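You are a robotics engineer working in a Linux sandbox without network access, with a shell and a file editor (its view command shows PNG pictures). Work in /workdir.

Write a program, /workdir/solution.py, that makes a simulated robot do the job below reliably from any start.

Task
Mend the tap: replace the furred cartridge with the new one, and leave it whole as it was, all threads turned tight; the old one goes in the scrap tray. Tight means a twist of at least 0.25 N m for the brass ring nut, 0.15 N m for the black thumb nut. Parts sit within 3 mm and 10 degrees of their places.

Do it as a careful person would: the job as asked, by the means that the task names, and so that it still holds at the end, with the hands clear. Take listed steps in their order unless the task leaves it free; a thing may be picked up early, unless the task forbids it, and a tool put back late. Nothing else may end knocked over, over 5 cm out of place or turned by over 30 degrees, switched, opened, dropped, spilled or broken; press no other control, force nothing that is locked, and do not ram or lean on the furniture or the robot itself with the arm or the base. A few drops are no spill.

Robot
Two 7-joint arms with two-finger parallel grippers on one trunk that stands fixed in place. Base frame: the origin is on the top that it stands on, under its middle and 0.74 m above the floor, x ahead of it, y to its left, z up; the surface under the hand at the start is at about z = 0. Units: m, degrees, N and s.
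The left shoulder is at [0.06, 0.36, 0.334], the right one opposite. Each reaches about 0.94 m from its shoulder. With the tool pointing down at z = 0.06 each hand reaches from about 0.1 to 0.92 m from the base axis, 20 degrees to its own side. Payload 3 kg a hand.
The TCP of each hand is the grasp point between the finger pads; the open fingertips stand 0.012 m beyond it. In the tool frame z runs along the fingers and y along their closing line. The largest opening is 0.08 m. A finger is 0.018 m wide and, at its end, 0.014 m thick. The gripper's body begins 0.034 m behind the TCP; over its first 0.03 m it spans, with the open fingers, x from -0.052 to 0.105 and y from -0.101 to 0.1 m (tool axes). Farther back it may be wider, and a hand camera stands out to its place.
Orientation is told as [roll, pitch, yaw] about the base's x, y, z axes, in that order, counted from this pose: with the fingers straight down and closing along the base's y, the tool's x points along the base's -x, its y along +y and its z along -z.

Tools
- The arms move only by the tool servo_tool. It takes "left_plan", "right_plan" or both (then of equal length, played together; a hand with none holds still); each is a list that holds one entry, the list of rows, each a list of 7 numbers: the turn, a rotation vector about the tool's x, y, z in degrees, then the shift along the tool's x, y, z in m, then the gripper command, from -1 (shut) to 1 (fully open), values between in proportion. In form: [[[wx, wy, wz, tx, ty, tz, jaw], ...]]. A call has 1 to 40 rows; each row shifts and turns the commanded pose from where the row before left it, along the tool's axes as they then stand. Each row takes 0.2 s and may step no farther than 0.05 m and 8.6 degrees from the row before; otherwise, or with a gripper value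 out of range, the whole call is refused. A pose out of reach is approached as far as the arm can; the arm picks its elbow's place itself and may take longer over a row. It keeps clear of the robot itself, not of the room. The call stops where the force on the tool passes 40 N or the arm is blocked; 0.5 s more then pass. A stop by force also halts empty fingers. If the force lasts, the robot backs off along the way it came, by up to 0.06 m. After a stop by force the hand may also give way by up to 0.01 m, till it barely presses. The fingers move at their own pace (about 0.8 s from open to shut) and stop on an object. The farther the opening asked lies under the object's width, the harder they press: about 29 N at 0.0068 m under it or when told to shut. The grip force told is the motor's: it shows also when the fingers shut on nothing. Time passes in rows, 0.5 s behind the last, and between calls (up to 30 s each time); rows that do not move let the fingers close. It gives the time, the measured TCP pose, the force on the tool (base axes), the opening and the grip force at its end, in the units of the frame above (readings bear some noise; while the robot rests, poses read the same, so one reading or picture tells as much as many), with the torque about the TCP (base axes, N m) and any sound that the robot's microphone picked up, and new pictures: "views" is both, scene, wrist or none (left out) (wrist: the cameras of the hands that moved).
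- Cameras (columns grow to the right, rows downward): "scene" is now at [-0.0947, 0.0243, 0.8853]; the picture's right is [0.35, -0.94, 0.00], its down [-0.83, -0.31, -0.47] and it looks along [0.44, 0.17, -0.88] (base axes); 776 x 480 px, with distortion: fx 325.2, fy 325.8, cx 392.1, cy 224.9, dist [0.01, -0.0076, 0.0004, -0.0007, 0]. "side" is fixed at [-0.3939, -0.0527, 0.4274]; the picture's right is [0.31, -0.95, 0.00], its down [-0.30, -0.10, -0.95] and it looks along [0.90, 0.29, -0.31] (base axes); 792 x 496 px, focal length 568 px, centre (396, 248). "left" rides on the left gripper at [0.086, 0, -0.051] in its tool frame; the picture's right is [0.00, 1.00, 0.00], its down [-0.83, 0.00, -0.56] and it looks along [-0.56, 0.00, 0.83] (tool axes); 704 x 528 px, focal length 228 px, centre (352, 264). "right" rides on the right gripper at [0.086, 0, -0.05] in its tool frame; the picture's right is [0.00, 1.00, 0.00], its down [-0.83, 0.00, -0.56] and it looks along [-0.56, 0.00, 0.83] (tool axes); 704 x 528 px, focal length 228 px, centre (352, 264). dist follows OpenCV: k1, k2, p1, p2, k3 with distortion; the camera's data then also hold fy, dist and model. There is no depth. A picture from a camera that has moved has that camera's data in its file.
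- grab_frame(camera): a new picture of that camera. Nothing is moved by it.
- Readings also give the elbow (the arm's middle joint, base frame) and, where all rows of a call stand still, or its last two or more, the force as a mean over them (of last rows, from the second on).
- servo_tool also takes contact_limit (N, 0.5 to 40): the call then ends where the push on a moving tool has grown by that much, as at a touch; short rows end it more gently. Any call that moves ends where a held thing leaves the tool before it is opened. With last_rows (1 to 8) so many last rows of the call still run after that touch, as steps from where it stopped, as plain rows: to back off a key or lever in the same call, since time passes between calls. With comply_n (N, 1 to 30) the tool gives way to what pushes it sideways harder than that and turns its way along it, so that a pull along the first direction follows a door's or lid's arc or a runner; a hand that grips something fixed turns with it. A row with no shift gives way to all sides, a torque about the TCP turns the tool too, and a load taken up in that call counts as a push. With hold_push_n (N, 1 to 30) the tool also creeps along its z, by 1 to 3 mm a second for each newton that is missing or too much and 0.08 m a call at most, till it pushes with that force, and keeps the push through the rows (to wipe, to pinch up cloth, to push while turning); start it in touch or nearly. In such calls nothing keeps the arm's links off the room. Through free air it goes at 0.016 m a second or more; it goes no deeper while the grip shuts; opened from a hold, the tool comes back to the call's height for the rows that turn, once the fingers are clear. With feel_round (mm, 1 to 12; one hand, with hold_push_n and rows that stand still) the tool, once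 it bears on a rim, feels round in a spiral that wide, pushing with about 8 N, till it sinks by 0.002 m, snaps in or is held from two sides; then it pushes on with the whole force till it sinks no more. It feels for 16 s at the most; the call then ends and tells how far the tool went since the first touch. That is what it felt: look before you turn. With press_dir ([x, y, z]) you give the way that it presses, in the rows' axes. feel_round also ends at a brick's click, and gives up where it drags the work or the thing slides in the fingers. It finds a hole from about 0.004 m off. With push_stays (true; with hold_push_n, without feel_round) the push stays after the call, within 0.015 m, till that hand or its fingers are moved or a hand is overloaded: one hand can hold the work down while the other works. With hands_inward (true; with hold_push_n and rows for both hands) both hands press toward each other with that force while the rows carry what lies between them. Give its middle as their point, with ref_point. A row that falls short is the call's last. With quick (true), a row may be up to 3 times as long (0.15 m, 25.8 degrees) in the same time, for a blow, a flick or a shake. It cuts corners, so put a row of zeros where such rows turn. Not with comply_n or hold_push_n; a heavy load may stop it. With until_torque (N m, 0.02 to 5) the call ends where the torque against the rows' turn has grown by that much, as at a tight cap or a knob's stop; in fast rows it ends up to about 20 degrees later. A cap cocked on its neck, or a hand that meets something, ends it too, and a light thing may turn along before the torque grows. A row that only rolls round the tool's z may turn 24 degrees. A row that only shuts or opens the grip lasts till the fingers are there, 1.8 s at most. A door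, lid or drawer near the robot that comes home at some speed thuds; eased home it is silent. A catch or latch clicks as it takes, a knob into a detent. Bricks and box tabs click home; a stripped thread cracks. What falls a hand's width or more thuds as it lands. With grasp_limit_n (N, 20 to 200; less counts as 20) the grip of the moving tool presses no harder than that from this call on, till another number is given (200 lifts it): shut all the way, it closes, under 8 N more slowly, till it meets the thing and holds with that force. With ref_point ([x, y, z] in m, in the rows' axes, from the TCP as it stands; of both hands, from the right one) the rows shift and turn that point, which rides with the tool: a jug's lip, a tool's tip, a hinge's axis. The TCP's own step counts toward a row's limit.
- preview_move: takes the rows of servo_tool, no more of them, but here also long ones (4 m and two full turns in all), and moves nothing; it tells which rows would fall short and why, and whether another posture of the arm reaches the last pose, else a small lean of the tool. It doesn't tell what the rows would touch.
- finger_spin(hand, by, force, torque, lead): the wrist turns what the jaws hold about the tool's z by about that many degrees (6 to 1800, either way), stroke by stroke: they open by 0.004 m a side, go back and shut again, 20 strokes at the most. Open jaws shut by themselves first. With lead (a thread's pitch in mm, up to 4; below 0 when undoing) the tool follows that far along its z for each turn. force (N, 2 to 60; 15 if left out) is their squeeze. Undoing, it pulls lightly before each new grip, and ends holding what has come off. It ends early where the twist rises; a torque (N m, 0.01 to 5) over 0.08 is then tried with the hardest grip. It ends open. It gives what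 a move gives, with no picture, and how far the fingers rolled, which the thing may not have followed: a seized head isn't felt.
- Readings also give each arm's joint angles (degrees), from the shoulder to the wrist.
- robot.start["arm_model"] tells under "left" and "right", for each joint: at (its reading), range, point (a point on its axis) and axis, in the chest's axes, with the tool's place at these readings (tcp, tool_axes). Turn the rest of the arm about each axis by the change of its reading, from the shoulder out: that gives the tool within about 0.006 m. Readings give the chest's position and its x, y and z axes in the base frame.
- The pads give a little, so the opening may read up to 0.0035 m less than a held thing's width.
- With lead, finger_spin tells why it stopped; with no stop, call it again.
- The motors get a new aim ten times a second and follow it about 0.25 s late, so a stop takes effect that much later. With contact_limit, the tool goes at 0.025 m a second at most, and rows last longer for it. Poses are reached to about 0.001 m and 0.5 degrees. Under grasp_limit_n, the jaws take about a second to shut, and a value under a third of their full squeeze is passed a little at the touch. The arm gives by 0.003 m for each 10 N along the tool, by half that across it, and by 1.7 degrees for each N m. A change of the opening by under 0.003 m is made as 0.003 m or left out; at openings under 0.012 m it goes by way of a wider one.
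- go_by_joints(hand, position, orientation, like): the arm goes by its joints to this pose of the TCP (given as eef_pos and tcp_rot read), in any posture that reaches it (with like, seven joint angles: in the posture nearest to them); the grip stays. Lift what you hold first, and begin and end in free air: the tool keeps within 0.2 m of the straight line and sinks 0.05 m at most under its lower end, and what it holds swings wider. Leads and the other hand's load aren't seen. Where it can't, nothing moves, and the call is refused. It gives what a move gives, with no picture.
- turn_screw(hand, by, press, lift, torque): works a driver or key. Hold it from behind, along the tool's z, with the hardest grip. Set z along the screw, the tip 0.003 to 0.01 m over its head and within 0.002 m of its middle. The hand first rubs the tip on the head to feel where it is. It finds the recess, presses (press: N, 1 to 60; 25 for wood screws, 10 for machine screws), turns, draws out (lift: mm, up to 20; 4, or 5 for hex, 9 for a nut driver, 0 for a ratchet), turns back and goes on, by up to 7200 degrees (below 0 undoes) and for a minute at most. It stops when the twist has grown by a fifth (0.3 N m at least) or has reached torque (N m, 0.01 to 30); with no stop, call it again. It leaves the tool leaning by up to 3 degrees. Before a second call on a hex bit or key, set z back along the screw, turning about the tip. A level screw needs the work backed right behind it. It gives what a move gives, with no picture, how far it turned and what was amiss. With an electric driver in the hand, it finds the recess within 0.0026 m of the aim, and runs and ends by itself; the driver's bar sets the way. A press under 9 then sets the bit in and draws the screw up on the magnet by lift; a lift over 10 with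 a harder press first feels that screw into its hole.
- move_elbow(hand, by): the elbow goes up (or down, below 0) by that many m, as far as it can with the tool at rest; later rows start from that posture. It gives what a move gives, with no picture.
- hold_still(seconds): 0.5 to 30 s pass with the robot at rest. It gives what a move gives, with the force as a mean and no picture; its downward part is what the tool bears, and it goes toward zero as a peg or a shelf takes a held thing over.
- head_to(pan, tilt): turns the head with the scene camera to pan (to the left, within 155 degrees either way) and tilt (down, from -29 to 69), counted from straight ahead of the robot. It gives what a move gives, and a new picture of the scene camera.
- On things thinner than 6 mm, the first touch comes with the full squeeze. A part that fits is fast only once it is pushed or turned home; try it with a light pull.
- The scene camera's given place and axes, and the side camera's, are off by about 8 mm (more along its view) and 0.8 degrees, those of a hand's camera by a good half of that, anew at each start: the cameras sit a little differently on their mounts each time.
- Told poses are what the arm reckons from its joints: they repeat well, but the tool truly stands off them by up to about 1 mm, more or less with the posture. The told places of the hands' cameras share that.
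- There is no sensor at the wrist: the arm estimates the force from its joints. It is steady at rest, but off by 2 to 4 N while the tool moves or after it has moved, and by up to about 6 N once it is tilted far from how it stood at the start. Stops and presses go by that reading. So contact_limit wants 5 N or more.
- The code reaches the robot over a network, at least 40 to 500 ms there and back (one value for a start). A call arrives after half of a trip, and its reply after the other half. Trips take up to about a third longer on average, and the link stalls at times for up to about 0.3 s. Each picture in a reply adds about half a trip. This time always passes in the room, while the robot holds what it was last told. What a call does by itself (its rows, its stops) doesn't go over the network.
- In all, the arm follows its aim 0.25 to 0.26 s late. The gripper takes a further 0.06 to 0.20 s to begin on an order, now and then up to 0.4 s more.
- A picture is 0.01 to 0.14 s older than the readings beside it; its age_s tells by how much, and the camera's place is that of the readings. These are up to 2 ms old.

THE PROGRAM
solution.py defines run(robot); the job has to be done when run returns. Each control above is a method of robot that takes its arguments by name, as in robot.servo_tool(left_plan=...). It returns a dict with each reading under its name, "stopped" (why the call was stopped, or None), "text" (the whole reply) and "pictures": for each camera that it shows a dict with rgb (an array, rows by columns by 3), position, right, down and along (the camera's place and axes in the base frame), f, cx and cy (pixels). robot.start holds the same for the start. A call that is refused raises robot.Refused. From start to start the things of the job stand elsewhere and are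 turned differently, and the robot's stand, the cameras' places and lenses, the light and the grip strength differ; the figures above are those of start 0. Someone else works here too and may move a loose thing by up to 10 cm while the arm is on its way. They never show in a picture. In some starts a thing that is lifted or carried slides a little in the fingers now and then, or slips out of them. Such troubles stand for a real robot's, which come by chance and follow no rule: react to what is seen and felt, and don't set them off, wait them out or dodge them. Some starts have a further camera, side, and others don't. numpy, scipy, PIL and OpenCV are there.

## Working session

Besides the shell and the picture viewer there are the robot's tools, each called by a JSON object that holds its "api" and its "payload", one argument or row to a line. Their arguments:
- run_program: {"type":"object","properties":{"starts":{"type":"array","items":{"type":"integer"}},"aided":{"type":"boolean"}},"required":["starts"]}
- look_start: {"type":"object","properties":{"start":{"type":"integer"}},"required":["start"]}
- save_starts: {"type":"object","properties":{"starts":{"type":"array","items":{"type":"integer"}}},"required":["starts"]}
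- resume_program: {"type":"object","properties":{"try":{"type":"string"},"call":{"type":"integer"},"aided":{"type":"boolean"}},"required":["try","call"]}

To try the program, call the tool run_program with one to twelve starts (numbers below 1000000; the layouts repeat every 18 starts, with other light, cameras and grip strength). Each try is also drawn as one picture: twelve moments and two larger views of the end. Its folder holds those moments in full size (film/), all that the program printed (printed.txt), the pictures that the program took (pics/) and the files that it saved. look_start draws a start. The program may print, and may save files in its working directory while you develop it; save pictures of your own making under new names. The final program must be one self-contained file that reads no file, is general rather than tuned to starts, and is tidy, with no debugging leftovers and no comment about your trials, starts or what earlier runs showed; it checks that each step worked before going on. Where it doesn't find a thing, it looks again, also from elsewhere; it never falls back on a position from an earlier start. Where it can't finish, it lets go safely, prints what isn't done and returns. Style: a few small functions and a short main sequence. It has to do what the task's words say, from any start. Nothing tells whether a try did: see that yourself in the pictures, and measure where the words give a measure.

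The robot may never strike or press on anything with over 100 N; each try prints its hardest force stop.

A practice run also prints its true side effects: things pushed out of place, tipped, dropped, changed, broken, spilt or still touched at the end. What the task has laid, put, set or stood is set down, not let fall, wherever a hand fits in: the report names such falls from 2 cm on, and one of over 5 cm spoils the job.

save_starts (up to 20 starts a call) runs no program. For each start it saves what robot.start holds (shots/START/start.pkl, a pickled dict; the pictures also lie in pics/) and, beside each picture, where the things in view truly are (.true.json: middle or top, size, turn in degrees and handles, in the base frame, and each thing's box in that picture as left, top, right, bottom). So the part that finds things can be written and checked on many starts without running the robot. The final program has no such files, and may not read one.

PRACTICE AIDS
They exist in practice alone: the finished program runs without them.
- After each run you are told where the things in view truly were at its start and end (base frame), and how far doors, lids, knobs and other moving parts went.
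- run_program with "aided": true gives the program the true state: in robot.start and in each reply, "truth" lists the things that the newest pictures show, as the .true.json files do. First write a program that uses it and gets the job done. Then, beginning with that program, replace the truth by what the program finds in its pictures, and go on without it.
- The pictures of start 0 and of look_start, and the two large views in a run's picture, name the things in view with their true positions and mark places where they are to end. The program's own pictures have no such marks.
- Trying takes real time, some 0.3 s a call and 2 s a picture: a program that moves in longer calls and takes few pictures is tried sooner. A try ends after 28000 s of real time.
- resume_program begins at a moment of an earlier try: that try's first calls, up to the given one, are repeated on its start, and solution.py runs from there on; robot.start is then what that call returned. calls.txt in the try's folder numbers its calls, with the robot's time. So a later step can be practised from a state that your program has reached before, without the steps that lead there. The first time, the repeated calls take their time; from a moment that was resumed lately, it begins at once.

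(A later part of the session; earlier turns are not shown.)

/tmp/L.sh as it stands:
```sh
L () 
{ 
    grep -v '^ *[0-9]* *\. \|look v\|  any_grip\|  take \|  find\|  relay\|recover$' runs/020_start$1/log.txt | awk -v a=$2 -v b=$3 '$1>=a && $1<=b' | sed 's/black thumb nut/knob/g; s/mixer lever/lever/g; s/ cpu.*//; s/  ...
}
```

```bash
cd /workdir && M(){ grep -v 'look v' runs/020_start$1/log.txt | awk -v a=$2 -v b=$3 '$1>=a && $1<=b' | sed 's/black thumb nut/knob/g; s/mixer lever/lever/g; s/ cpu.*//; s/  */ /g; s/ TRUE.*//; s/, /,/g' | cut -c1-190; }; declare -f M >> /tmp/L.sh; echo == 3;  M 3 372 398; grep -h 'force on the tool' runs/020_start{3,8,11}/log.txt | cut -c1-150; echo == 7; M 7 530 554; echo == 13; M 13 1039 1083; echo == 4; M 4 795 832
```

```text
== 3
 372 . r rows (368.0 -150.3 208.5 y24 t0) gap 79.9 F [-1.8,-0.4,0.3] q [36,-19,-1,159,-1,39,-170] 
 372 take_off knob@(371.7 -153.9 0.0 y-45 t0)
 372 relay knob@(371.7 -153.9 0.0 y-45 t0)
 372 take knob@(371.7 -153.9 0.0 y-45 t0)
 372 any_grip knob@(371.7 -153.9 0.0 y-45 t0) None
 372 = any_grip knob@(371.7 -153.9 0.0 y-45 t0) None share 0.69
 372 make_room knob@(371.7 -153.9 0.0 y-45 t0)
 372 drag knob@(371.7 -153.9 0.0 y-45 t0)
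 376 . r rows (368.0 -150.3 208.0 y24 t0) gap 0.0 F [-1.8,-0.3,0.5] q [36,-19,-1,159,-1,39,-170] 
 381 . r joints (340.6 -56.4 110.3 y-72 t50) gap 0.0 F [-1.3,0.0,0.1] q [61,21,0,130,-36,72,-22] like [61,21,0,130,-36,72,-22] 
 386 . r creep (369.4 -145.7 32.0 y-72 t50) gap 0.0 F [-1.4,1.4,0.6] q [56,27,-6,138,-47,57,-16] 
 394 . r rows (324.2 -83.5 14.7 y-72 t51) gap 0.0 F [2.5,-5.2,5.9] q [60,32,0,131,-40,63,-14] 
 397 . r rows (293.4 8.1 97.5 y-72 t50) gap 0.0 F [-0.9,0.6,0.4] q [64,28,6,120,-32,78,-18] 
 398 . r rows (293.4 8.4 97.8 y-72 t50) gap 79.8 F [-0.8,0.3,0.2] q [64,28,6,120,-32,78,-18] 
 398 find knob@(371.7 -153.9 0.0 y-45 t0) [325,-89,8]
 398 inspect knob@(371.7 -153.9 0.0 y-45 t0) [325,-89,8]
  224     . r creep (218.9 -28.4 14.4 y36 t0) gap 24.2 F [-0.8, -0.2, 1.3] q [64, 20, 0, 158, -3, 1, -149]  stopped in row 19 (right hand): the force 
  240   . r creep (210.3 -29.5 29.6 y180 t0) gap 0.0 F [-0.6, 0.5, 1.2] q [65, 16, 0, 160, -3, 4, 68]  stopped in row 19 (right hand): the force on th
  542       . r creep (370.0 -146.3 31.7 y-72 t50) gap 0.0 F [-0.6, 0.1, 1.8] q [56, 27, -5, 138, -47, 57, -17]  stopped in row 25 (right hand): the f
  232     . r creep (192.6 -5.4 15.0 y-0 t0) gap 23.6 F [-0.2, 0.3, 0.7] q [69, 20, 0, 156, 1, 3, -111]  stopped in row 19 (right hand): the force on 
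  242   . r creep (202.2 -8.9 29.5 y-18 t0) gap 0.0 F [-1.1, 0.4, 5.5] q [67, 17, 0, 157, -4, 6, -91]  stopped in row 18 (right hand): the force on th
  357     . r creep (391.8 -545.7 17.0 y54 t30) gap 23.2 F [-1.5, -1.0, 2.8] q [-40, 21, 6, 148, 72, 29, 22]  stopped in row 23 (right hand): the forc
  407     . r creep (389.4 -548.3 15.1 y-126 t25) gap 23.2 F [-2.1, -0.2, 0.4] q [-39, 21, 7, 149, 70, 24, -154]  stopped in row 23 (right hand): the 
  552       . r creep (392.9 -544.8 64.4 y-162 t20) gap 8.4 F [-0.2, 0.7, 0.9] q [-20, 13, -6, 148, -22, 36, -24]  stopped in row 22 (right hand): the
  618     . r creep (192.6 -5.7 13.6 y-126 t0) gap 23.9 F [-0.5, 2.3, 0.5] q [69, 21, 0, 156, -1, 2, 16]  stopped in row 19 (right hand): the force on
  659     . r creep (192.7 -4.6 13.8 y36 t0) gap 23.2 F [-0.5, 1.9, 1.4] q [69, 21, 0, 156, -5, 3, -142]  stopped in row 19 (right hand): the force on
  733     . l creep (212.3 -26.3 13.4 y54 t0) gap 23.9 F [0.7, -1.8, 1.2] q [66, 23, 1, 150, -4, 7, -55]  stopped in row 19 (left hand): the force on 
  250     . l creep (416.2 466.3 15.2 y-162 t0) gap 23.3 F [0.1, 0.3, -0.1] q [-17, 20, 0, 158, 1, 2, 1]  stopped in row 19 (left hand): the force on 
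  262   . l creep (406.3 465.8 29.1 y180 t0) gap 0.0 F [0.0, -0.8, 0.6] q [-15, 16, -1, 160, 2, 4, -18]  stopped in row 19 (left hand): the force on t
  456       . l creep (435.8 447.4 62.5 y-144 t0) gap 8.5 F [1.4, 1.1, 0.2] q [-13, 11, 0, 158, 0, 11, 23]  stopped in row 19 (left hand): the force o
  515       . l creep (435.9 447.7 62.4 y-144 t0) gap 8.5 F [0.0, 0.9, 1.4] q [-13, 11, 0, 158, -2, 11, 24]  stopped in row 19 (left hand): the force 
  573       . l creep (435.5 447.4 62.4 y-144 t0) gap 8.5 F [1.9, 0.5, 1.3] q [-13, 11, 0, 158, 0, 11, 23]  stopped in row 19 (left hand): the force o
  632       . l creep (435.0 447.4 62.8 y-144 t0) gap 8.5 F [1.4, 0.0, -0.3] q [-12, 11, -1, 158, 1, 11, 22]  stopped in row 19 (left hand): the force
  752       . l creep (435.5 447.2 62.7 y-144 t0) gap 8.5 F [1.7, 0.5, 1.4] q [-16, 11, 2, 158, -2, 11, 24]  stopped in row 19 (left hand): the force 
  808       . l creep (435.4 446.9 62.9 y-144 t0) gap 8.5 F [1.1, 0.4, 1.1] q [-12, 11, 0, 158, 0, 11, 23]  stopped in row 19 (left hand): the force o
  867       . l creep (435.5 447.2 62.7 y-144 t0) gap 8.5 F [0.4, 0.7, -1.5] q [-13, 11, 0, 158, 0, 12, 23]  stopped in row 19 (left hand): the force 
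  920       . l creep (435.3 446.5 62.8 y-144 t0) gap 8.5 F [0.6, -0.1, 1.1] q [-12, 11, -1, 158, 0, 12, 23]  stopped in row 19 (left hand): the force
  972       . l creep (435.9 447.2 63.0 y-144 t0) gap 8.5 F [0.9, 0.7, 0.8] q [-13, 11, 0, 158, 0, 11, 23]  stopped in row 19 (left hand): the force o
 1032       . l creep (434.8 447.8 62.9 y-144 t0) gap 8.5 F [1.3, -1.0, 0.4] q [-13, 11, 0, 158, 0, 11, 23]  stopped in row 19 (left hand): the force 
 1093       . l creep (435.3 447.5 63.0 y-144 t0) gap 8.5 F [1.3, 0.4, -0.4] q [-13, 10, 0, 158, -2, 12, 24]  stopped in row 19 (left hand): the force
== 7
 532 . l joints (277.7 228.4 279.4 y-131 t0) gap 79.9 F [-0.2,-0.9,-1.0] q [32,-56,0,172,0,64,80] like [31,-56,0,172,0,64,80] 
 532 = recognise knob (157.9 308.3 0.0 y-135 t0) share 0.67
 532 take_off knob@(157.9 308.3 0.0 y-135 t0)
 532 relay knob@(157.9 308.3 0.0 y-135 t0)
 532 take knob@(157.9 308.3 0.0 y-135 t0)
 532 any_grip knob@(157.9 308.3 0.0 y-135 t0) None
 532 = any_grip knob@(157.9 308.3 0.0 y-135 t0) [right (157.9 308.3 16.7 y-25 t155) 0.024] share 0.67
 541 . l joints (378.7 347.1 459.1 y-142 t0) gap 79.9 F [0.9,-1.9,-0.8] q [2,-44,0,139,0,85,40] like [3,-44,0,139,0,85,40] 
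 543 . l joints (364.1 511.4 620.3 y-154 t0) gap 79.9 F [0.8,0.0,-1.4] q [-25,-32,-1,106,0,106,0] like [-26,-32,0,107,0,105,0] 
 544 . r rows (254.0 -80.9 620.2 y-125 t0) gap 45.4 F [-1.7,0.8,2.4] q [55,-32,0,106,0,105,0] 
 546 . r joints (255.6 169.7 432.7 y-68 t17) gap 45.4 F [-1.1,2.3,1.6] q [65,0,0,104,17,77,-53] like [64,0,0,105,17,76,-53] 
 546 . r joints (255.6 169.7 432.7 y-68 t17) gap 45.4 F [-1.1,2.3,1.6] q [65,0,0,104,17,77,-53] like [73,32,0,103,35,47,-106] 
 546 !!! Trying again: a move was refused (it found no way there; nothing moved).
 546 recover
 547 . r rows (255.9 169.4 432.7 y-68 t17) gap 67.3 F [-1.0,-0.5,0.5] q [65,0,0,105,18,76,-53] 
 548 . r rows (268.4 163.8 477.4 y-68 t17) gap 67.3 F [-1.3,1.2,1.1] q [63,0,-1,98,17,83,-53] 
 548 take_off knob@(157.9 308.3 0.0 y-135 t0)
 548 relay knob@(157.9 308.3 0.0 y-135 t0)
 548 take knob@(157.9 308.3 0.0 y-135 t0)
 548 any_grip knob@(157.9 308.3 0.0 y-135 t0) None
 548 = any_grip knob@(157.9 308.3 0.0 y-135 t0) [right (157.9 308.3 16.7 y-25 t155) 0.024] share 0.67
 550 . r rows (268.1 163.9 477.3 y-68 t17) gap 46.3 F [-0.4,1.4,2.3] q [63,0,-1,98,17,83,-53] 
 550 . r joints (268.1 163.9 477.3 y-68 t17) gap 46.3 F [-0.4,1.4,2.3] q [63,0,-1,98,17,83,-53] like [73,32,0,103,35,47,-106] 
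 550 !!! Trying again: a move was refused (it found no way there; nothing moved).
 550 recover
 551 . r rows (268.1 163.9 477.3 y-68 t17) gap 68.5 F [-0.4,1.6,2.2] q [63,0,-1,98,17,83,-53] 
 552 . r rows (280.5 158.1 520.8 y-68 t17) gap 68.5 F [-1.5,1.7,0.6] q [62,2,-1,90,17,90,-52] 
 552 take_off knob@(157.9 308.3 0.0 y-135 t0)
 552 relay knob@(157.9 308.3 0.0 y-135 t0)
 552 take knob@(157.9 308.3 0.0 y-135 t0)
 552 any_grip knob@(157.9 308.3 0.0 y-135 t0) None
 552 = any_grip knob@(157.9 308.3 0.0 y-135 t0) [right (157.9 308.3 16.7 y-25 t155) 0.024] share 0.67
 554 . r rows (280.3 158.2 520.9 y-68 t17) gap 46.3 F [-1.5,1.8,0.6] q [62,2,-1,90,17,90,-52] 
 554 . r joints (280.3 158.2 520.9 y-68 t17) gap 46.3 F [-1.5,1.8,0.6] q [62,2,-1,90,17,90,-52] like [73,32,0,103,35,47,-106] 
 554 !!! Trying again: a move was refused (it found no way there; nothing moved).
 554 recover
== 13
 1039 . r joints (385.5 -349.6 142.9 y-8 t0) gap 79.7 F [-2.1,-0.5,-1.7] q [5,-15,-4,170,-2,26,-169] like [2,-15,0,169,0,26,-170] 
 1039 = recognise lever (377.1 -317.3 21.1 y-12 t180) share 0.53
 1039 !!! Trying again: there was no room to take the lever.
 1039 recover
 1054 . r rows (385.5 -349.6 142.9 y-8 t0) gap 79.7 F [-2.2,-0.4,-1.8] q [5,-15,-4,170,-2,26,-168] 
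 1056 . r rows (385.2 -349.8 200.1 y-8 t0) gap 79.7 F [-0.8,-0.9,-1.9] q [3,-27,-2,168,-1,39,-169] 
 1056 take_off lever@(377.1 -317.3 21.1 y-12 t180)
 1056 relay lever@(377.1 -317.3 21.1 y-12 t180)
 1056 take lever@(377.1 -317.3 21.1 y-12 t180)
 1056 any_grip lever@(377.1 -317.3 21.1 y-12 t180) None
 1056 = any_grip lever@(377.1 -317.3 21.1 y-12 t180) [right (377.1 -317.3 16.4 y-142 t160) 0.038] share 0.53
 1058 . r rows (385.2 -349.6 200.3 y-8 t0) gap 59.7 F [-0.7,-0.9,-1.8] q [3,-27,-2,168,-1,39,-169] 
 1060 . r joints (395.8 -306.2 164.3 y-70 t21) gap 59.7 F [-1.9,-0.1,-1.9] q [12,-19,-3,170,46,23,-141] like [10,-19,-1,170,46,23,-142] 
 1061 . r joints (349.3 -338.9 114.0 y-142 t20) gap 59.7 F [-1.1,-0.5,-2.4] q [16,-11,0,173,94,7,-114] like [16,-11,0,173,94,7,-115] 
 1061 = confirm lever@(376.1 -318.9 21.1 y-12 t180) share 0.62
 1063 . r rows (348.6 -340.6 112.7 y-142 t20) gap 59.7 F [-1.4,0.0,-1.2] q [16,-11,0,173,94,7,-115] 
 1067 . r creep (376.2 -318.6 15.9 y-142 t20) gap 59.7 F [-1.7,-1.0,-1.1] q [18,18,-5,154,137,14,-160] 
 1068 . r rows (375.7 -318.6 16.9 y-142 t20) gap 59.7 F [-1.3,0.1,-1.5] q [18,18,-5,154,136,15,-160] 
 1069 . r rows (376.4 -319.7 16.5 y-141 t20) gap 59.7 F [-1.8,0.0,-0.1] q [18,18,-5,154,136,14,-160] 
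 1070 . r rows (375.7 -318.4 16.3 y-142 t21) gap 59.7 F [-2.2,-0.5,-1.9] q [18,18,-6,154,138,15,-161] 
 1070 . r rows (376.8 -319.2 16.2 y-142 t20) gap 59.7 F [-2.0,0.8,-2.9] q [18,18,-5,154,136,14,-160] 
 1072 . r rows (376.7 -319.2 16.1 y-142 t20) gap 37.4 F [-1.8,0.1,-2.6] q [18,18,-5,154,136,14,-160] 
 1075 . r rows (348.5 -340.6 112.4 y-142 t20) gap 37.4 F [-0.8,-0.5,-5.4] q [16,-10,0,172,95,7,-116] 
 1075 meeting
 1075 = meeting (4.2 -0.7 -7.7 y-0 t0) [(300.0 -145.3 250.0 y30 t105) (0.0 -0.0 14.0 y-0 t180)] share 0.62 
 1075 hand_over (300.0 -145.3 250.0 y30 t105) (0.0 -0.0 14.0 y-0 t180)
 1080 . r rows (349.9 -339.2 240.1 y-142 t20) gap 37.4 F [-1.4,-0.7,-3.0] q [49,-28,-44,151,164,-33,-200] 
 1080 . r joints (349.9 -339.2 240.1 y-142 t20) gap 37.4 F [-1.4,-0.7,-3.0] q [49,-28,-44,151,164,-33,-200] like [6,-31,0,169,74,84,84] 
 1080 !!! Trying again: a move was refused (it found no way there; nothing moved).
 1080 recover
 1081 . r rows (349.2 -340.1 240.6 y-142 t20) gap 37.4 F [-2.1,0.1,-2.8] q [49,-28,-44,152,164,-33,-200] 
 1081 put
 1083 . r joints (422.4 -507.2 233.7 y-136 t35) gap 37.4 F [-3.0,0.4,-4.0] q [22,-20,-31,156,118,-13,-171] like [19,-19,-30,154,123,-12,-178] 
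 1083 . r joints (422.4 -507.2 233.7 y-136 t35) gap 37.4 F [-3.0,0.4,-4.0] q [22,-20,-31,156,118,-13,-171] like [-10,-11,-15,157,83,9,-155] 
 1083 !!! Trying again: a move was refused (it found no way there; nothing moved).
 1083 recover
== 4
 796 . r joints (182.8 189.4 174.7 y126 t55) gap 0.0 F [-0.4,-0.2,-0.1] q [68,14,2,133,95,43,42] like [69,14,0,133,95,43,42] 
 798 . r rows (183.4 189.0 103.5 y127 t55) gap 0.0 F [-3.3,-0.6,0.5] q [66,24,3,130,101,44,32] 
 803 . r creep (129.9 262.3 39.8 y126 t55) gap 0.0 F [-1.3,-1.3,0.7] q [72,39,6,115,110,38,29] 
 804 . r creep (129.9 262.3 40.0 y126 t55) gap 0.0 F [-1.3,-1.4,0.7] q [72,39,6,115,110,38,29] 
 812 . r rows (104.8 185.9 16.1 y126 t54) gap 0.0 F [-1.0,2.6,6.1] q [70,35,7,127,118,41,16] 
 815 . r rows (165.2 102.1 92.8 y126 t55) gap 0.0 F [-2.4,-0.5,-1.6] q [62,17,4,144,106,46,22] 
 816 . r rows (164.9 102.3 92.6 y126 t55) gap 80.0 F [-1.1,-0.8,-0.4] q [62,17,4,144,106,46,23] 
 816 find knob@(120.1 277.8 0.0 y-135 t0) [95,202,8]
 816 inspect knob@(120.1 277.8 0.0 y-135 t0) [95,202,8]
 822 . r rows (164.6 104.2 374.8 y126 t55) gap 80.0 F [1.2,1.1,-0.6] q [61,-24,4,147,72,50,73] 
 824 . r joints (102.6 111.3 368.0 y162 t30) gap 80.0 F [0.8,-1.3,-0.8] q [71,-18,4,137,36,59,76] like [73,-18,2,137,36,59,77] 
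 826 . r joints (95.3 121.4 374.9 y-174 t0) gap 80.0 F [0.3,1.1,-1.5] q [87,-13,-1,127,0,66,80] like [86,-13,0,126,0,66,80] 
 827 . r rows (95.4 121.4 351.3 y-174 t0) gap 80.0 F [0.5,-1.5,0.2] q [87,-12,-1,129,0,63,80] 
 828 . r rows (95.4 121.3 351.5 y-174 t0) gap 80.0 F [0.5,-1.6,0.2] q [87,-12,-1,129,0,63,80] 
 829 . r rows (95.4 121.3 351.5 y-174 t0) gap 80.0 F [0.5,-1.5,0.2] q [87,-12,-1,129,0,63,80] 
 830 . r rows (95.4 121.3 351.5 y-174 t0) gap 80.0 F [0.6,-1.6,0.1] q [87,-12,-1,129,0,63,80] 
 830 !!! Trying again: the right hand fell short.
 830 recover
 831 . r rows (95.4 121.3 351.5 y-174 t0) gap 80.0 F [0.5,-1.6,0.2] q [87,-12,-1,129,0,63,80] 
 832 . r rows (95.7 121.5 386.8 y-174 t0) gap 80.0 F [-0.1,0.6,-2.1] q [86,-13,0,125,0,68,80] 
 832 search knob [95,121,352]
```

```bash
cd /workdir && wc -l src/*.py && cat build.sh && cat src/a_geometry.py src/b_things.py
```

```text
  132 src/a_geometry.py
  203 src/b_things.py
  221 src/c_sight.py
  246 src/d_arm.py
  189 src/e_find.py
  363 src/f_job.py
 1354 total
#!/bin/bash
# build.sh [dev files...] : solution.py = sources (+ development hooks)
cd /workdir && cat src/[a-f]_*.py "$@" > solution.py && python3 -c "import ast;ast.parse(open('solution.py').read())" && wc -l solution.py
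"""Mend the tap: strip it, swap the cartridge and build it up again."""
from contextlib import suppress
from itertools import accumulate, chain, islice, product

import cv2
import numpy as np
from numpy.linalg import inv, norm
from scipy.spatial import ConvexHull, KDTree
from scipy.spatial.distance import cdist
from scipy.spatial.transform import Rotation

DOWN = np.diag([-1.0, 1.0, -1.0, 1.0])
TILTS = sorted(range(-55, 56, 5), key=abs)
YAWS = np.arange(0, 360, 18)


class Retry(Exception):
    """A step went wrong in a way that another go may mend."""


class GiveUp(Exception):
    """The job can't be finished."""


# ---------------------------------------------------------------- geometry

def twist(shift, turn=(0, 0, 0)):
    result = np.eye(4)
    result[:3, :3] = cv2.Rodrigues(np.asarray(turn, float))[0]
    result[:3, 3] = shift
    return result


def pose(at=(0, 0, 0), yaw=0.0, pitch=0.0, roll=0.0):
    result = twist(at)
    result[:3, :3] = Rotation.from_euler("xyz", [roll, pitch, yaw], degrees=True).as_matrix()
    return result


def turn_of(transform):
    return cv2.Rodrigues(transform[:3, :3])[0].ravel()


def apply(transform, points):
    return points @ transform[:3, :3].T + transform[:3, 3]


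def raised(transform, by):
    return twist((0, 0, by)) @ transform


def heading(vector):
    return np.degrees(np.arctan2(vector[1], vector[0]))


def tilt(transform):
    return np.degrees(np.arccos(transform[2, 2].clip(-1, 1)))


def apart(a, b):
    return norm(a[:3, 3] - b[:3, 3])


def turned(a, b):
    return np.degrees(norm(turn_of(inv(a) @ b)))


def between(start, goal, share):
    step = inv(start) @ goal
    return start @ twist(step[:3, 3] * share, turn_of(step) * share)


def bottom(transform, points):
    return apply(transform, points)[:, 2].min()


def grid(middle, radius, step):
    """Points on the table within a circle."""
    ticks = np.arange(-int(radius / step), int(radius / step) + 1) * step
    points = np.stack(np.meshgrid(ticks, ticks, [0.0]), -1).reshape(-1, 3)
    return points[norm(points, axis=1) <= radius] + [middle[0], middle[1], 0]


def box_distance(points, low, high):
    """How near the points come to a box."""
    outside = points - points.clip(low, high)
    return np.sqrt(np.einsum("pk,pk->p", outside, outside).min(initial=1.0))


class Solid:
    """A convex piece of a thing, with sample points on its edges and faces. It may be open at its top (1) or foot (-1)."""

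    def __init__(self, corners_mm, colour="", mouth=0):
        self.corners, self.colour, self.mouth = np.array(corners_mm, float) / 1000, colour, mouth
        hull = ConvexHull(self.corners)
        normals = hull.equations[:, :3]
        spacing = max(0.002, np.ptp(self.corners, axis=0).max() / 50)
        edges, skin = [], []
        for face, (triangle, neighbours) in enumerate(zip(hull.simplices, hull.neighbors)):
            for opposite, other in enumerate(neighbours):
                if other > face and normals[face] @ normals[other] < 0.9999:
                    a, b = self.corners[np.delete(triangle, opposite)]
                    count = max(1, round(norm(b - a) / spacing))
                    along = (b - a) / count * np.sign(np.cross(normals[face], normals[other]) @ (b - a))
                    edges += [[a + (b - a) * (k + 0.5) / count, along, normals[face], normals[other]]
                              for k in range(count)]
            a, b, c = self.corners[triangle]
            count = int(max(norm(b - a), norm(c - a)) / spacing / 2) + 1
            skin += [a + ((b - a) * i + (c - a) * j) / count for i in range(count + 1) for j in range(count + 1 - i)]
        self.planes = np.unique(hull.equations.round(7), axis=0)
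        self.edges, self.skin = np.array(edges), np.array(skin)

    def hides(self, eye, points):
        room = -(self.planes[:, :3] @ eye + self.planes[:, 3]) - 0.0003
        rate = (points - eye) @ self.planes[:, :3].T + 1e-12
        entries, leaves = np.where(rate < 0, room / rate, 0), np.where(rate > 0, room / rate, 1).min(1)
        seen_inside = (self.planes[entries.argmax(1), 2] * self.mouth > 0.99) & (leaves > 0.99)
        return (entries.max(1) < leaves.clip(max=1)) & ~seen_inside


def lathe(profile, colour="", mouth=0):
    angles = np.radians(np.arange(0, 360, 10))
    return Solid([(r * np.cos(a), r * np.sin(a), z) for r, z in profile for a in angles], colour, mouth)


def hole(radius, z):
    """The rim of a hole, as a disc too thin to hide anything."""
    return lathe([(radius, z - 0.1), (radius, z + 0.1)])


def block(xs, ys, zs, colour=""):
    return Solid([(x, y, z) for x in xs for y in ys for z in zs], colour)


# ------------------------------------------------------------------ things

# In the tool's frame: boxes for the gripper's body and the camera's bar, and for a finger counted from its pad.
BODY = np.array([[(-0.03, -0.103, -0.11), (0.03, 0.103, -0.034)], [(-0.053, -0.03, -0.1), (0.106, 0.03, -0.042)]])
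FINGER = np.array([[(-0.01, 0, -0.005), (0.01, 0.015, 0.012)], [(-0.011, 0, -0.034), (0.011, 0.027, -0.005)]])
BODY_CORNERS = np.array([(x, y, z) for box in BODY for x in box[:, 0] for y in box[:, 1] for z in box[:, 2]])
FINGERTIPS = np.array([(-0.009, 0, 0.012), (0.009, 0, 0.012)])
X, Y, Z = np.eye(3)


def finger_distance(points, gap):
    folded = np.c_[points[:, 0], abs(points[:, 1]) - gap / 2, points[:, 2]]
    return min(box_distance(folded, *box) for box in FINGER)


class Thing:
    """A rigid thing. Its origin is the middle of its foot; its first solid has its main colour.

    rests: the (pitch, spin) angles that it may lie at; yaws: the headings that look different
    sure: the share of its outline that has to be found in the pictures
    """

    def __init__(self, name, solids, rests=((0, 0),), yaws=range(0, 360, 15), sure=0.42):
        self.name, self.solids, self.sure, self.pieces, self.pose = name, solids, sure, [self], None
        self.edges = np.concatenate([solid.edges for solid in solids])
        self.colours = np.concatenate([[solid.colour] * len(solid.edges) for solid in solids])
        self.corners = np.concatenate([solid.corners for solid in solids])
        self.low, self.high = self.corners.min(0), self.corners.max(0)
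        self.size = norm(self.high - self.low)
        skin = np.concatenate([solid.skin for solid in solids])
        self.points = skin[np.unique(np.round(skin / max(0.005, self.size / 40)), axis=0, return_index=True)[1]]
        self.rests = [self.resting(pose(yaw=yaw, pitch=pitch) @ pose(yaw=spin))
                      for pitch, spin in rests for yaw in (range(0, 360, 15) if pitch % 180 else yaws)]

    def resting(self, where):
        """The pose raised or lowered so that the thing just touches the table."""
        return raised(where, -bottom(where, self.corners))

    def middle(self, where):
        return apply(where, (self.low + self.high) / 2)


class Part(Thing):
    """A part of the tap.

    handles: what the jaws may take, as (middle, closing line or None if round, width); the first is for mounting
    hold: height of the TCP over its foot for mounting; sides: tool headings for that, if it isn't round
    seat: height of its foot on the tap; bears: how far over that its thread or snap begins
    """

    def __init__(self, name, solids, rests, handles, hold, seat, bears=0.0, sides=(), pitch=0.0, torque=0.0, push=18):
        super().__init__(name, solids, rests, range(0, 360, 15) if sides else [0])
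        self.handles, self.hold, self.sides, self.width = handles, hold, sides, handles[0][2]
        self.seat, self.bears, self.pitch, self.torque, self.push = seat, bears, pitch, torque, push

    def square_grips(self):
        """The poses, in its own frame, of a tool that holds it for mounting."""
        return [pose((0, 0, self.hold), side) @ DOWN for side in self.sides or YAWS]

    def grips(self):
        """All tool poses that take it as it lies, each with the width between the pads."""
        for middle, line, width in self.handles:
            if line is None:
                level = abs(self.pose[2, 2]) > 0.96
                yaws = heading(self.pose[:3, 0]) + np.arange(0, 360, 10) if level else heading(self.pose[:3, 2]) + np.array([0, 180])
            else:
                line = self.pose[:3, :3] @ line
                yaws = heading(line) + np.array([90, 270]) if abs(line[2]) < 0.5 else []
            for tool in (pose(apply(self.pose, np.array(middle)), yaw, pitch) @ DOWN for yaw in yaws for pitch in TILTS):
                tool = raised(tool, max(0, bottom(self.pose, self.corners) + 0.002 - bottom(tool, FINGERTIPS)))
                local = apply(inv(tool) @ self.pose, self.points)
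                if local[:, 2].min() > -0.032 and finger_distance(local, width + 0.008) > 0:
                    yield tool, width


def cartridge(name, body, stem):
    solids = [lathe([(17.5, 0), (17.5, 34.6)], body), lathe([(12, 34.6), (12, 46.5)], body),
              block((-2.5, 2.5), (-20.3, -16), (12, 28), "beige"),
              block((-4.5, 4.5), (-4.5, 4.5), (46.5, 66.8), stem), lathe([(2.9, 66.8), (2.9, 77), (1.8, 78.4)], stem)]
    handles = [((0, 0, 0.064), X, 0.009), ((0, 0, 0.064), Y, 0.009), ((0, 0, 0.02), None, 0.035)]
    return Part(name, solids, [(0, 0), (90, 0)], handles, hold=0.063, seat=0.078, sides=(90, 0, 180, 270))


def tap_parts():
    """The parts in the order that they come off, and the new cartridge."""
    disc = [(0, 0), (180, 0), (90, 0)]
    knob = Part("black thumb nut", [lathe([(12.3, 0), (12.3, 14), (8, 16), (2, 17)], "black")], disc,
                [((0, 0, 0.008), None, 0.024)], hold=0.0145, seat=0.150, bears=0.0033, pitch=0.001, torque=0.3)
    lever = Part("mixer lever", [lathe([(19, 0), (19, 17.8), (16, 21)], "chrome"),
                                 block((0, 79.2), (-7.3, 7.3), (9, 15.7), "chrome"),
                                 hole(3.4, 21), block((-4.8, 4.8), (-4.8, 4.8), (-0.1, 0.1))],
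                 [(0, 0), (180, 0), (90, 82), (90, -82)],
                 [((0, 0, 0.0105), None, 0.038), ((0, 0, 0.0105), Z, 0.021), ((0.05, 0, 0.012), Y, 0.0146),
                  ((0.05, 0, 0.012), Z, 0.007)], hold=0.014, seat=0.129, sides=(180, 0), push=8)
    cover = Part("chrome cover", [lathe([(27.7, 0), (27.7, 23.8), (24, 27.8)], "chrome", -1), hole(12.8, 27.8),
                                  hole(25.5, 0)], disc, [((0, 0, 0.013), None, 0.055)], hold=0.0265, seat=0.098, bears=0.0015)
    ring = Part("brass ring nut", [lathe([(24.2, 0), (24.2, 16.2)], "brass", -1), hole(12.8, 16.6), hole(20.5, 0)], disc,
                [((0, 0, 0.008), None, 0.048)], hold=0.019, seat=0.102, bears=0.005, pitch=0.0015, torque=0.45)
    return [knob, lever, cover, ring, cartridge("furred cartridge", "beige", ""), cartridge("new cartridge", "blue", "brass")]


def gripper(gap):
    """What of the gripper its camera sees, in the tool's frame."""
    outlines = [(0.7, 10.4), (15, 10.4), (0.7, -4.6), (15, -4.6)], [(9, -4.6), (20, -4.6), (12, -40), (28, -40)]
    return [Solid([(x, side * (500 * gap + y), z) for x in (-10, 10) for y, z in outline])
            for outline in outlines for side in (1, -1)] + [block((-26, 26), (-101, 101), (-100, -36))]


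def robot_bodies(shoulders):
    mast = Thing("mast", [block((-100, 85), (-45, 45), (0, 130)),
                          Solid([(x - 0.17 * z, y, z) for x in (-15, 45) for y in (-25, 25) for z in (100, 700)])])
    mast.pose = pose()
    bases = [Thing("base", [lathe([(85, 0), (65, 300)])]) for _ in shoulders]
    for base, shoulder in zip(bases, shoulders):
        base.pose = pose((*shoulder[:2], 0))
    return [mast] + bases


class Scene:
    """What stands where. A thing has no pose while it is held or lost."""

    def __init__(self, shoulders):
        screws = [Solid(hole(4, 18.8).corners * 1000 + (x, y, 0)) for x in (-48, 48) for y in (-38, 38)]
        self.tap = Thing("tap", [block((-60, 60), (-50, 50), (0, 18), "wood"), lathe([(27.7, 18), (27.7, 98)]),
                                 block((0, 140), (-12.7, 12.7), (50, 62.5), "chrome"),
                                 lathe([(19.5, 98), (19.5, 109)])] + screws)
        rim = [(x * (50 + 10 * np.cos(a)), y * (40 + 10 * np.sin(a)), z) for a in np.radians([0, 22, 45, 68, 90])
               for x in (1, -1) for y in (1, -1) for z in (0, 29)]
        self.tray = Thing("scrap tray", [Solid(rim, "yellow", 1)], yaws=range(0, 180, 15))
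        self.tray.points = self.tray.points[(abs(self.tray.points[:, :2]) > (0.054, 0.044)).any(1)]
        self.leaflet = Thing("leaflet", [Solid([(x, y, z) for x in (-210, 210) for y, z in ((-96, 0), (38, 265), (96, 0))],
                                               "white")], yaws=range(0, 360, 10), sure=0.25)
        self.parts = self.knob, self.lever, self.cover, self.ring, self.old, self.new = tap_parts()
        slope = Solid([(x - 0.5 * z, y, 450 + z) for x in (0, 0.1) for y in (-900, 900) for z in (0, 650)])
        self.wall = Thing("wall", [block((0, 0.1), (-900, 900), (0, 450)), slope], yaws=[0])
        self.things = [self.tap, self.tray, self.leaflet, self.wall] + self.parts + robot_bodies(shoulders)
        self.table, self.sides = None, np.array([(0, 0, -1.0)])

    def map_table(self, points, bare):
        """Note the places with bare table around them, the table's sides, and the sloping wall behind the leaflet."""
        room = KDTree(points[~bare]).query(points)[0]
        self.table = points[room > 0.06]
        self.sides = ConvexHull(cv2.boxPoints(cv2.minAreaRect(np.float32(points[room > 0.025, :2])))).equations
        back = self.sides[np.argmax(self.sides @ (*self.leaflet.pose[:2, 3], 1))]
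        self.wall.pose = pose(yaw=heading(back)) @ twist(-back[2] * X)

    def from_edge(self, places):
        return -(places[:, :2] @ self.sides[:, :2].T + self.sides[:, 2]).max(1)

    def seat(self, part):
        return raised(self.tap.pose, part.seat)

    def place_tap(self, where, parts):
        self.tap.pose = where
        for part in parts:
            part.pose = self.seat(part)

    def on_tap(self, where):
        return norm(where[:2, 3] - self.tap.pose[:2, 3]) < 0.015 and where[2, 3] > 0.06 and tilt(where) < 45

    def in_tray(self, part):
        return (abs(apply(inv(self.tray.pose) @ part.pose, part.corners)[:, :2]) < self.tray.high[:2]).all()

    def stack(self):
        return [part for part in self.parts if part.pose is not None and self.on_tap(part.pose)]

    def whole_tap(self, parts):
        """The tap with these parts on their seats, as one thing."""
        whole = Thing("tap", self.tap.solids + [Solid((solid.corners + (0, 0, part.seat)) * 1000, solid.colour)
                                                for part in parts for solid in part.solids])
        whole.pieces = [self.tap] + parts
        return whole

    def obstacles(self, *without):
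        return np.concatenate([apply(thing.pose, thing.points) for thing in self.things
                               if thing.pose is not None and thing not in without])

    def floor(self, places):
        """The height of what a part would lie on: the table, the tap's plate or the tray."""
        return sum(height * (abs(apply(inv(thing.pose), places)[..., :2]) < (0.06, 0.05)).all(-1)
                   for thing, height in ((self.tap, 0.018), (self.tray, 0.004)) if thing.pose is not None)

    def settled(self, part, where):
        """A measured pose, set level if it is nearly so, and set down on what it is near."""
        if abs(where[2, 2]) > 0.99:
            where = pose(where[:3, 3], heading(where[:3, 0]), roll=180 * (where[2, 2] < 0))
        foot, floor = bottom(where, part.corners), self.floor(part.middle(where))
        return where if foot > floor + 0.01 else raised(part.resting(where), floor * (foot > floor - 0.009))

    def tidied(self, thing, where):
        """A measured pose as it is worked with: round parts all face one way, and parts on the tap count as level."""
        if thing not in self.parts:
            return where
        where = self.settled(thing, where)
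        if self.on_tap(where):
            x, y, z = apply(where, thing.hold * Z)
            centred = norm(self.tap.pose[:2, 3] - (x, y)) < 0.003
            where = pose((*(self.tap.pose[:2, 3] if centred else (x, y)), z - thing.hold), heading(where[:3, 0]))
        if not thing.sides and abs(where[2, 2]) > 0.99:
            return pose(where[:3, 3], heading(self.tap.pose[:3, 0]), roll=tilt(where))
        return where
```

```bash
cd /workdir && cat src/c_sight.py
```

```text
# ------------------------------------------------------------------- sight

# Middle and spread of log(red / green), log(blue / green) and log(green), counted from the table's.
COLOURS = {"table": ((-0.03, 0.01, 0.0), (0.16, 0.1, 0.7)), "wood": ((-0.27, -0.14, 0.35), (0.13, 0.11, 0.6)),
           "yellow": ((-0.32, -0.7, 0.6), (0.2, 0.35, 0.7)), "blue": ((-0.8, 0.48, -0.1), (0.4, 0.28, 1.2)),
           "white": ((-0.47, 0.07, 0.95), (0.17, 0.14, 0.6)), "black": ((-0.47, 0.09, -0.5), (0.22, 0.17, 0.8)),
           "chrome": ((-0.47, 0.07, 0.6), (0.2, 0.17, 1.0)), "brass": ((-0.15, -0.6, 0.2), (0.35, 0.28, 1.3)),
           "beige": ((-0.38, -0.06, 0.6), (0.17, 0.14, 0.9))}
# Leeways: how far a fit may shift (m) and turn (rad) a pose.
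FLAT = (0.008, 0.008, 0, 0, 0, 0.2)
FREE = (0.006, 0.006, 0.004, 0.1, 0.1, 0.2)
ON_STEM = (0.0005, 0.0005, 0.005, 0.03, 0.03, 0.1)
IN_HAND = (0.004, 0.0002, 0.004, 0.01, 0.04, 0.05)
FIXED = (0,) * 6
FULL = 30000


def sample(image, pixels):
    """The image's values at pixels given as rows by columns by 2."""
    return cv2.remap(image, np.asarray(pixels, np.float32), None, cv2.INTER_LINEAR, borderMode=cv2.BORDER_REPLICATE)


class View:
    """A picture and its camera. The things may hide one another, and so may the screens: (owner, solids, pose)."""

    def __init__(self, picture, things, mount=np.eye(4), screens=()):
        self.told = np.eye(4)
        self.told[:3] = np.transpose([picture[key] for key in ("right", "down", "along", "position")])
        self.pose, self.things, self.screens, self.maps = self.told @ mount, things, list(screens), {}
        self.focal = np.array([picture["f"], picture.get("fy", picture["f"])])
        self.centre = np.array([picture["cx"], picture["cy"]]) - 0.5
        self.shades = cv2.GaussianBlur(np.log(picture["rgb"].astype(np.float32) + 12), (0, 0), 0.7)
        tones = self.shades @ np.float32([[1, 0, 0], [-1, -1, 1], [0, 1, 0]])
        red = tones[::4, ::4][tones[::4, ::4, :2].sum(2) > 0.22]
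        self.tones = tones - np.median(np.r_[red, [(0.55, -0.19, 4.3)] * 200], axis=0).astype(np.float32)

    def project(self, points):
        to_camera, focal, centre = (array.astype(points.dtype) for array in (inv(self.pose), self.focal, self.centre))
        local = apply(to_camera, points)
        return local[..., :2] / np.maximum(local[..., 2:], 0.001) * focal + centre

    def sees(self, points, pieces=()):
        pixels = self.project(points)
        seen = ((pixels > 5) & (pixels < np.array(self.shades.shape[1::-1]) - 6)).all(1)
        for owner, solids, where in self.screens + [(thing, thing.solids, thing.pose) for thing in self.things]:
            if owner not in pieces and where is not None:
                eye, local = apply(inv(where), self.pose[:3, 3]), apply(inv(where), points)
                for solid in solids:
                    seen[seen] = ~solid.hides(eye, local[seen])
        return seen

    def shows(self, colour, points, blur):
        """How much the picture has that colour at each point."""
        like = self.likeness(colour, blur)
        pixels = self.project(points).round().astype(int).clip(0, np.array(like.shape[::-1]) - 1)
        return like[pixels[:, 1], pixels[:, 0]] / FULL

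    def likeness(self, colour, blur):
        """How much each pixel has that colour, from 0 to FULL."""
        if (colour, blur) not in self.maps:
            middle, spread = np.float32(COLOURS[colour])
            like = np.exp(-(((self.tones - middle) / spread) ** 2).sum(2))
            self.maps[colour, blur] = np.int16(FULL * cv2.GaussianBlur(like, (0, 0), blur))
        return self.maps[colour, blur]

    def pixels_per_metre(self, point):
        return self.focal[0] / norm(point - self.pose[:3, 3])

    def outline(self, thing, where):
        """The edges that show: their places, their runs, their colours and the side that the colour is on."""
        eye = apply(inv(where), self.pose[:3, 3])
        places, runs, normals = thing.edges[:, 0], thing.edges[:, 1], thing.edges[:, 2:]
        facing = np.einsum("efk,ek->ef", normals, eye - places) > 0
        crease = np.einsum("ek,ek->e", normals[:, 0], normals[:, 1]) < 0.85
        shown = (facing[:, 0] != facing[:, 1]) | (facing[:, 0] & crease)
        for solid in thing.solids:
            shown[shown] = ~solid.hides(eye, places[shown])
        shown[shown] = self.sees(apply(where, places[shown]), thing.pieces)
        # Chrome shows its own colour only on faces that mirror the ceiling.
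        coloured = facing & ((thing.colours != "chrome")[:, None] | (normals @ where[2, :3] > 0.5))
        side = (coloured[:, 0] * 1.0 - coloured[:, 1]) * (thing.colours != "")
        return apply(where, places[shown]), runs[shown] @ where[:3, :3].T, thing.colours[shown], side[shown]

    def crossing(self, outline):
        """An outline's pixels, the way across it at each, and the length that each stands for."""
        pixels = self.project(outline[0])
        along = self.project(outline[0] + outline[1]) - pixels
        length = norm(along, axis=1) + 1e-9
        return pixels, along[:, ::-1] * [1, -1] / length[:, None], length

    def colour_steps(self, outline, pixels, across, blur):
        """How far each outline point's colour drops across it, at a row of pixels for each point."""
        steps, colours, side = np.zeros(pixels.shape[:2], np.float32), outline[2], outline[3]
        blur = 2 ** (round(2 * np.log2(max(blur, 1))) / 2)
        for colour in np.unique(colours[side != 0]):
            some, like = colours == colour, self.likeness(colour, blur)
            inward = np.float32(across * side[:, None])[some, None]
            steps[some] = sample(like, pixels[some] + inward) - sample(like, pixels[some] - inward)
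        return steps * np.float32(1.25 * blur / FULL)

    def match(self, outline, pixels, across, reach):
        """The offset from each point to an edge across it, and its weight. Far edges are told by colour."""
        offsets = np.arange(-reach - 1, reach + 1.1, 0.5)
        lines = pixels[:, None] + offsets[:, None] * across[:, None]
        if reach > 3:
            slope = 0.4 * self.colour_steps(outline, lines[:, 1:-1], across, reach / 6).clip(0)
        else:
            shades = sum(sample(self.shades, lines + k * across[:, None, ::-1] * [1, -1]) for k in (-1, 0, 1)) / 3
            slope = norm(shades[:, 2:] - shades[:, :-2], axis=2)
        before, here, after, offsets = slope[:, :-2], slope[:, 1:-1], slope[:, 2:], offsets[2:-2]
        merit = ((here >= before) & (here > after)) * np.minimum(here, 0.25) * np.exp(-(offsets / reach) ** 2)
        best = np.arange(len(pixels)), merit.argmax(1)
        nudge = (before - after)[best] / np.minimum((before - 2 * here + after)[best], -1e-6)
        return offsets[best[1]] + 0.25 * nudge.clip(-1, 1), (merit[best] > 0) * (here[best] / 0.12 - 0.2).clip(0, 1)


def fit(thing, start, views, leeway, mount_leeway=FIXED, axes=np.eye(4), reaches=(12, 8, 5, 3, 2, 2)):
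    """Shift and turn a pose, within the leeway along the axes, till the outline lies on the pictures' edges.

    With mount_leeway the views' cameras are corrected too.
    """
    spread, change = np.r_[leeway, mount_leeway] + 1e-9, np.zeros(12)
    cameras, frame = [view.pose for view in views], twist(start[:3, 3] - axes[:3, 3]) @ axes
    where = start
    for reach in reaches:
        rows = [np.zeros((0, 14))]
        for view in views:
            outline = view.outline(thing, where)
            if len(outline[0]):
                pixels, across, length = view.crossing(outline)
                offset, weight = view.match(outline, pixels, across, reach)
                local = apply(inv(view.pose), outline[0])
                pull = np.c_[across, -(across * local[:, :2]).sum(1) / local[:, 2]] * view.focal[0] / local[:, 2:]
                framed = pull @ view.pose[:3, :3].T @ frame[:3, :3]
                arms = apply(inv(frame), outline[0]) - change[:3]
                rows.append(np.c_[framed, np.cross(arms, framed), -pull, -np.cross(local, pull),
                                  offset, weight * length.clip(max=3) / 3])
        rows = np.concatenate(rows)
        rates, offset, weight, step = rows[:, :12] * spread, rows[:, 12], rows[:, 13], np.zeros(12)
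        for _ in range(5):
            trust = weight / (1 + ((offset - rates @ step) * 4 / reach) ** 2) * 0.4
            step = np.linalg.solve((rates.T * trust) @ rates + np.eye(12), (rates.T * trust) @ offset - change / spread)
        change += step * spread
        where = frame @ twist(change[:3], change[3:6]) @ inv(frame) @ start
        for view, camera in zip(views, cameras):
            view.pose = camera @ twist(change[6:9], change[9:])
    return where


def evidence(thing, where, views):
    """How much speaks for a pose, in pixels of outline, and which share of the outline is found."""
    found = total = 0.0
    for view in views:
        outline = view.outline(thing, where)
        if len(outline[0]):
            pixels, across, length = view.crossing(outline)
            offset, weight = view.match(outline, pixels, across, 2)
            steps = view.colour_steps(outline, pixels[:, None], across, 1.4)[:, 0]
            found += (weight * np.exp(-offset ** 2) + 1.3 * steps) @ length
            total += (1 + abs(outline[3])) @ length
    return found - 0.3 * total, found / (total + 10)


def best_shift(thing, where, views, shifts, step):
    """The pose, shifted so that the thing's colours agree best with the pictures, after its score."""
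    score = np.zeros(len(shifts))
    for view in views:
        outline, scale = view.outline(thing, where), view.pixels_per_metre(where[:3, 3])
        outline = [column[outline[3] != 0][::2] for column in outline]
        _, across, length = view.crossing(outline)
        pixels = view.project(np.float32(outline[0][:, None]) + np.float32(shifts))
        score += length @ (view.colour_steps(outline, pixels, across, 0.7 * step * scale) - 0.15) / scale
    return score.max(), twist(shifts[score.argmax()]) @ where


def guesses(thing, views, patches, step, rests):
    """Poses at which the thing's colours show, if it rests on a place in one of the patches; the best come first."""
    found = [best_shift(thing, twist(places[0]) @ rest, views, places - places[0], step)
             for places in patches for rest in rests]
    return [where for _, where in sorted(found, key=lambda guess: -guess[0])]


def coloured_patches(thing, views, places):
    """The few groups of places that show most of the thing's main colour, each with its middle first."""
    middles = places + (0, 0, min(thing.high[2] / 2, thing.size / 4))
    seen, coloured = np.zeros(len(places), bool), np.zeros(len(places), int)
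    for view in views:
        sees = view.sees(middles, thing.pieces)
        seen |= sees
        coloured += sees * np.digitize(view.shows(thing.solids[0].colour, middles, 1), (0.15, 0.3, 0.6))
    spots, places = KDTree(places.repeat(coloured, axis=0)), places[seen]
    hints = spots.query_ball_point(places, 0.3 * thing.size, return_length=True)
    for _ in range(5):
        if hints.any():
            lead = places[hints.argmax()]
            near = norm(places - lead, axis=1) < 0.55 * thing.size
            hints[near] = 0
            yield np.r_[[lead], places[near]]


def likeliest(thing, starts, views, leeway, **options):
    """The best of the poses fitted from these starts, and the share of its outline that is found."""
    fits = [fit(thing, start, views, leeway, reaches=reaches, **options)
            for start in starts for reaches in ((3, 2, 2), (8, 5, 3, 2, 2))]
    scores = [evidence(thing, where, views) for where in fits]
    return max(((score, where, share) for where, (score, share) in zip(fits, scores)),
               key=lambda result: result[0], default=(0, None, 0))[1:]


def measure(thing, expected, views, leeway, axes=np.eye(4)):
    """Like likeliest, for a thing within about twice the leeway of where it is expected."""
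    ticks = [np.arange(-round(2000 * room), round(2000 * room) + 1) * 0.001 for room in leeway[:3]]
    shifts = np.stack(np.meshgrid(*ticks), -1).reshape(-1, 3) @ axes[:3, :3].T
    return likeliest(thing, [expected, best_shift(thing, expected, views, shifts, 0.001)[1]], views, leeway, axes=axes)


def distinct(poses, distance):
    """The poses that are not near an earlier one."""
    return [where for k, where in enumerate(poses) if all(apart(where, other) > distance for other in poses[:k])]
```

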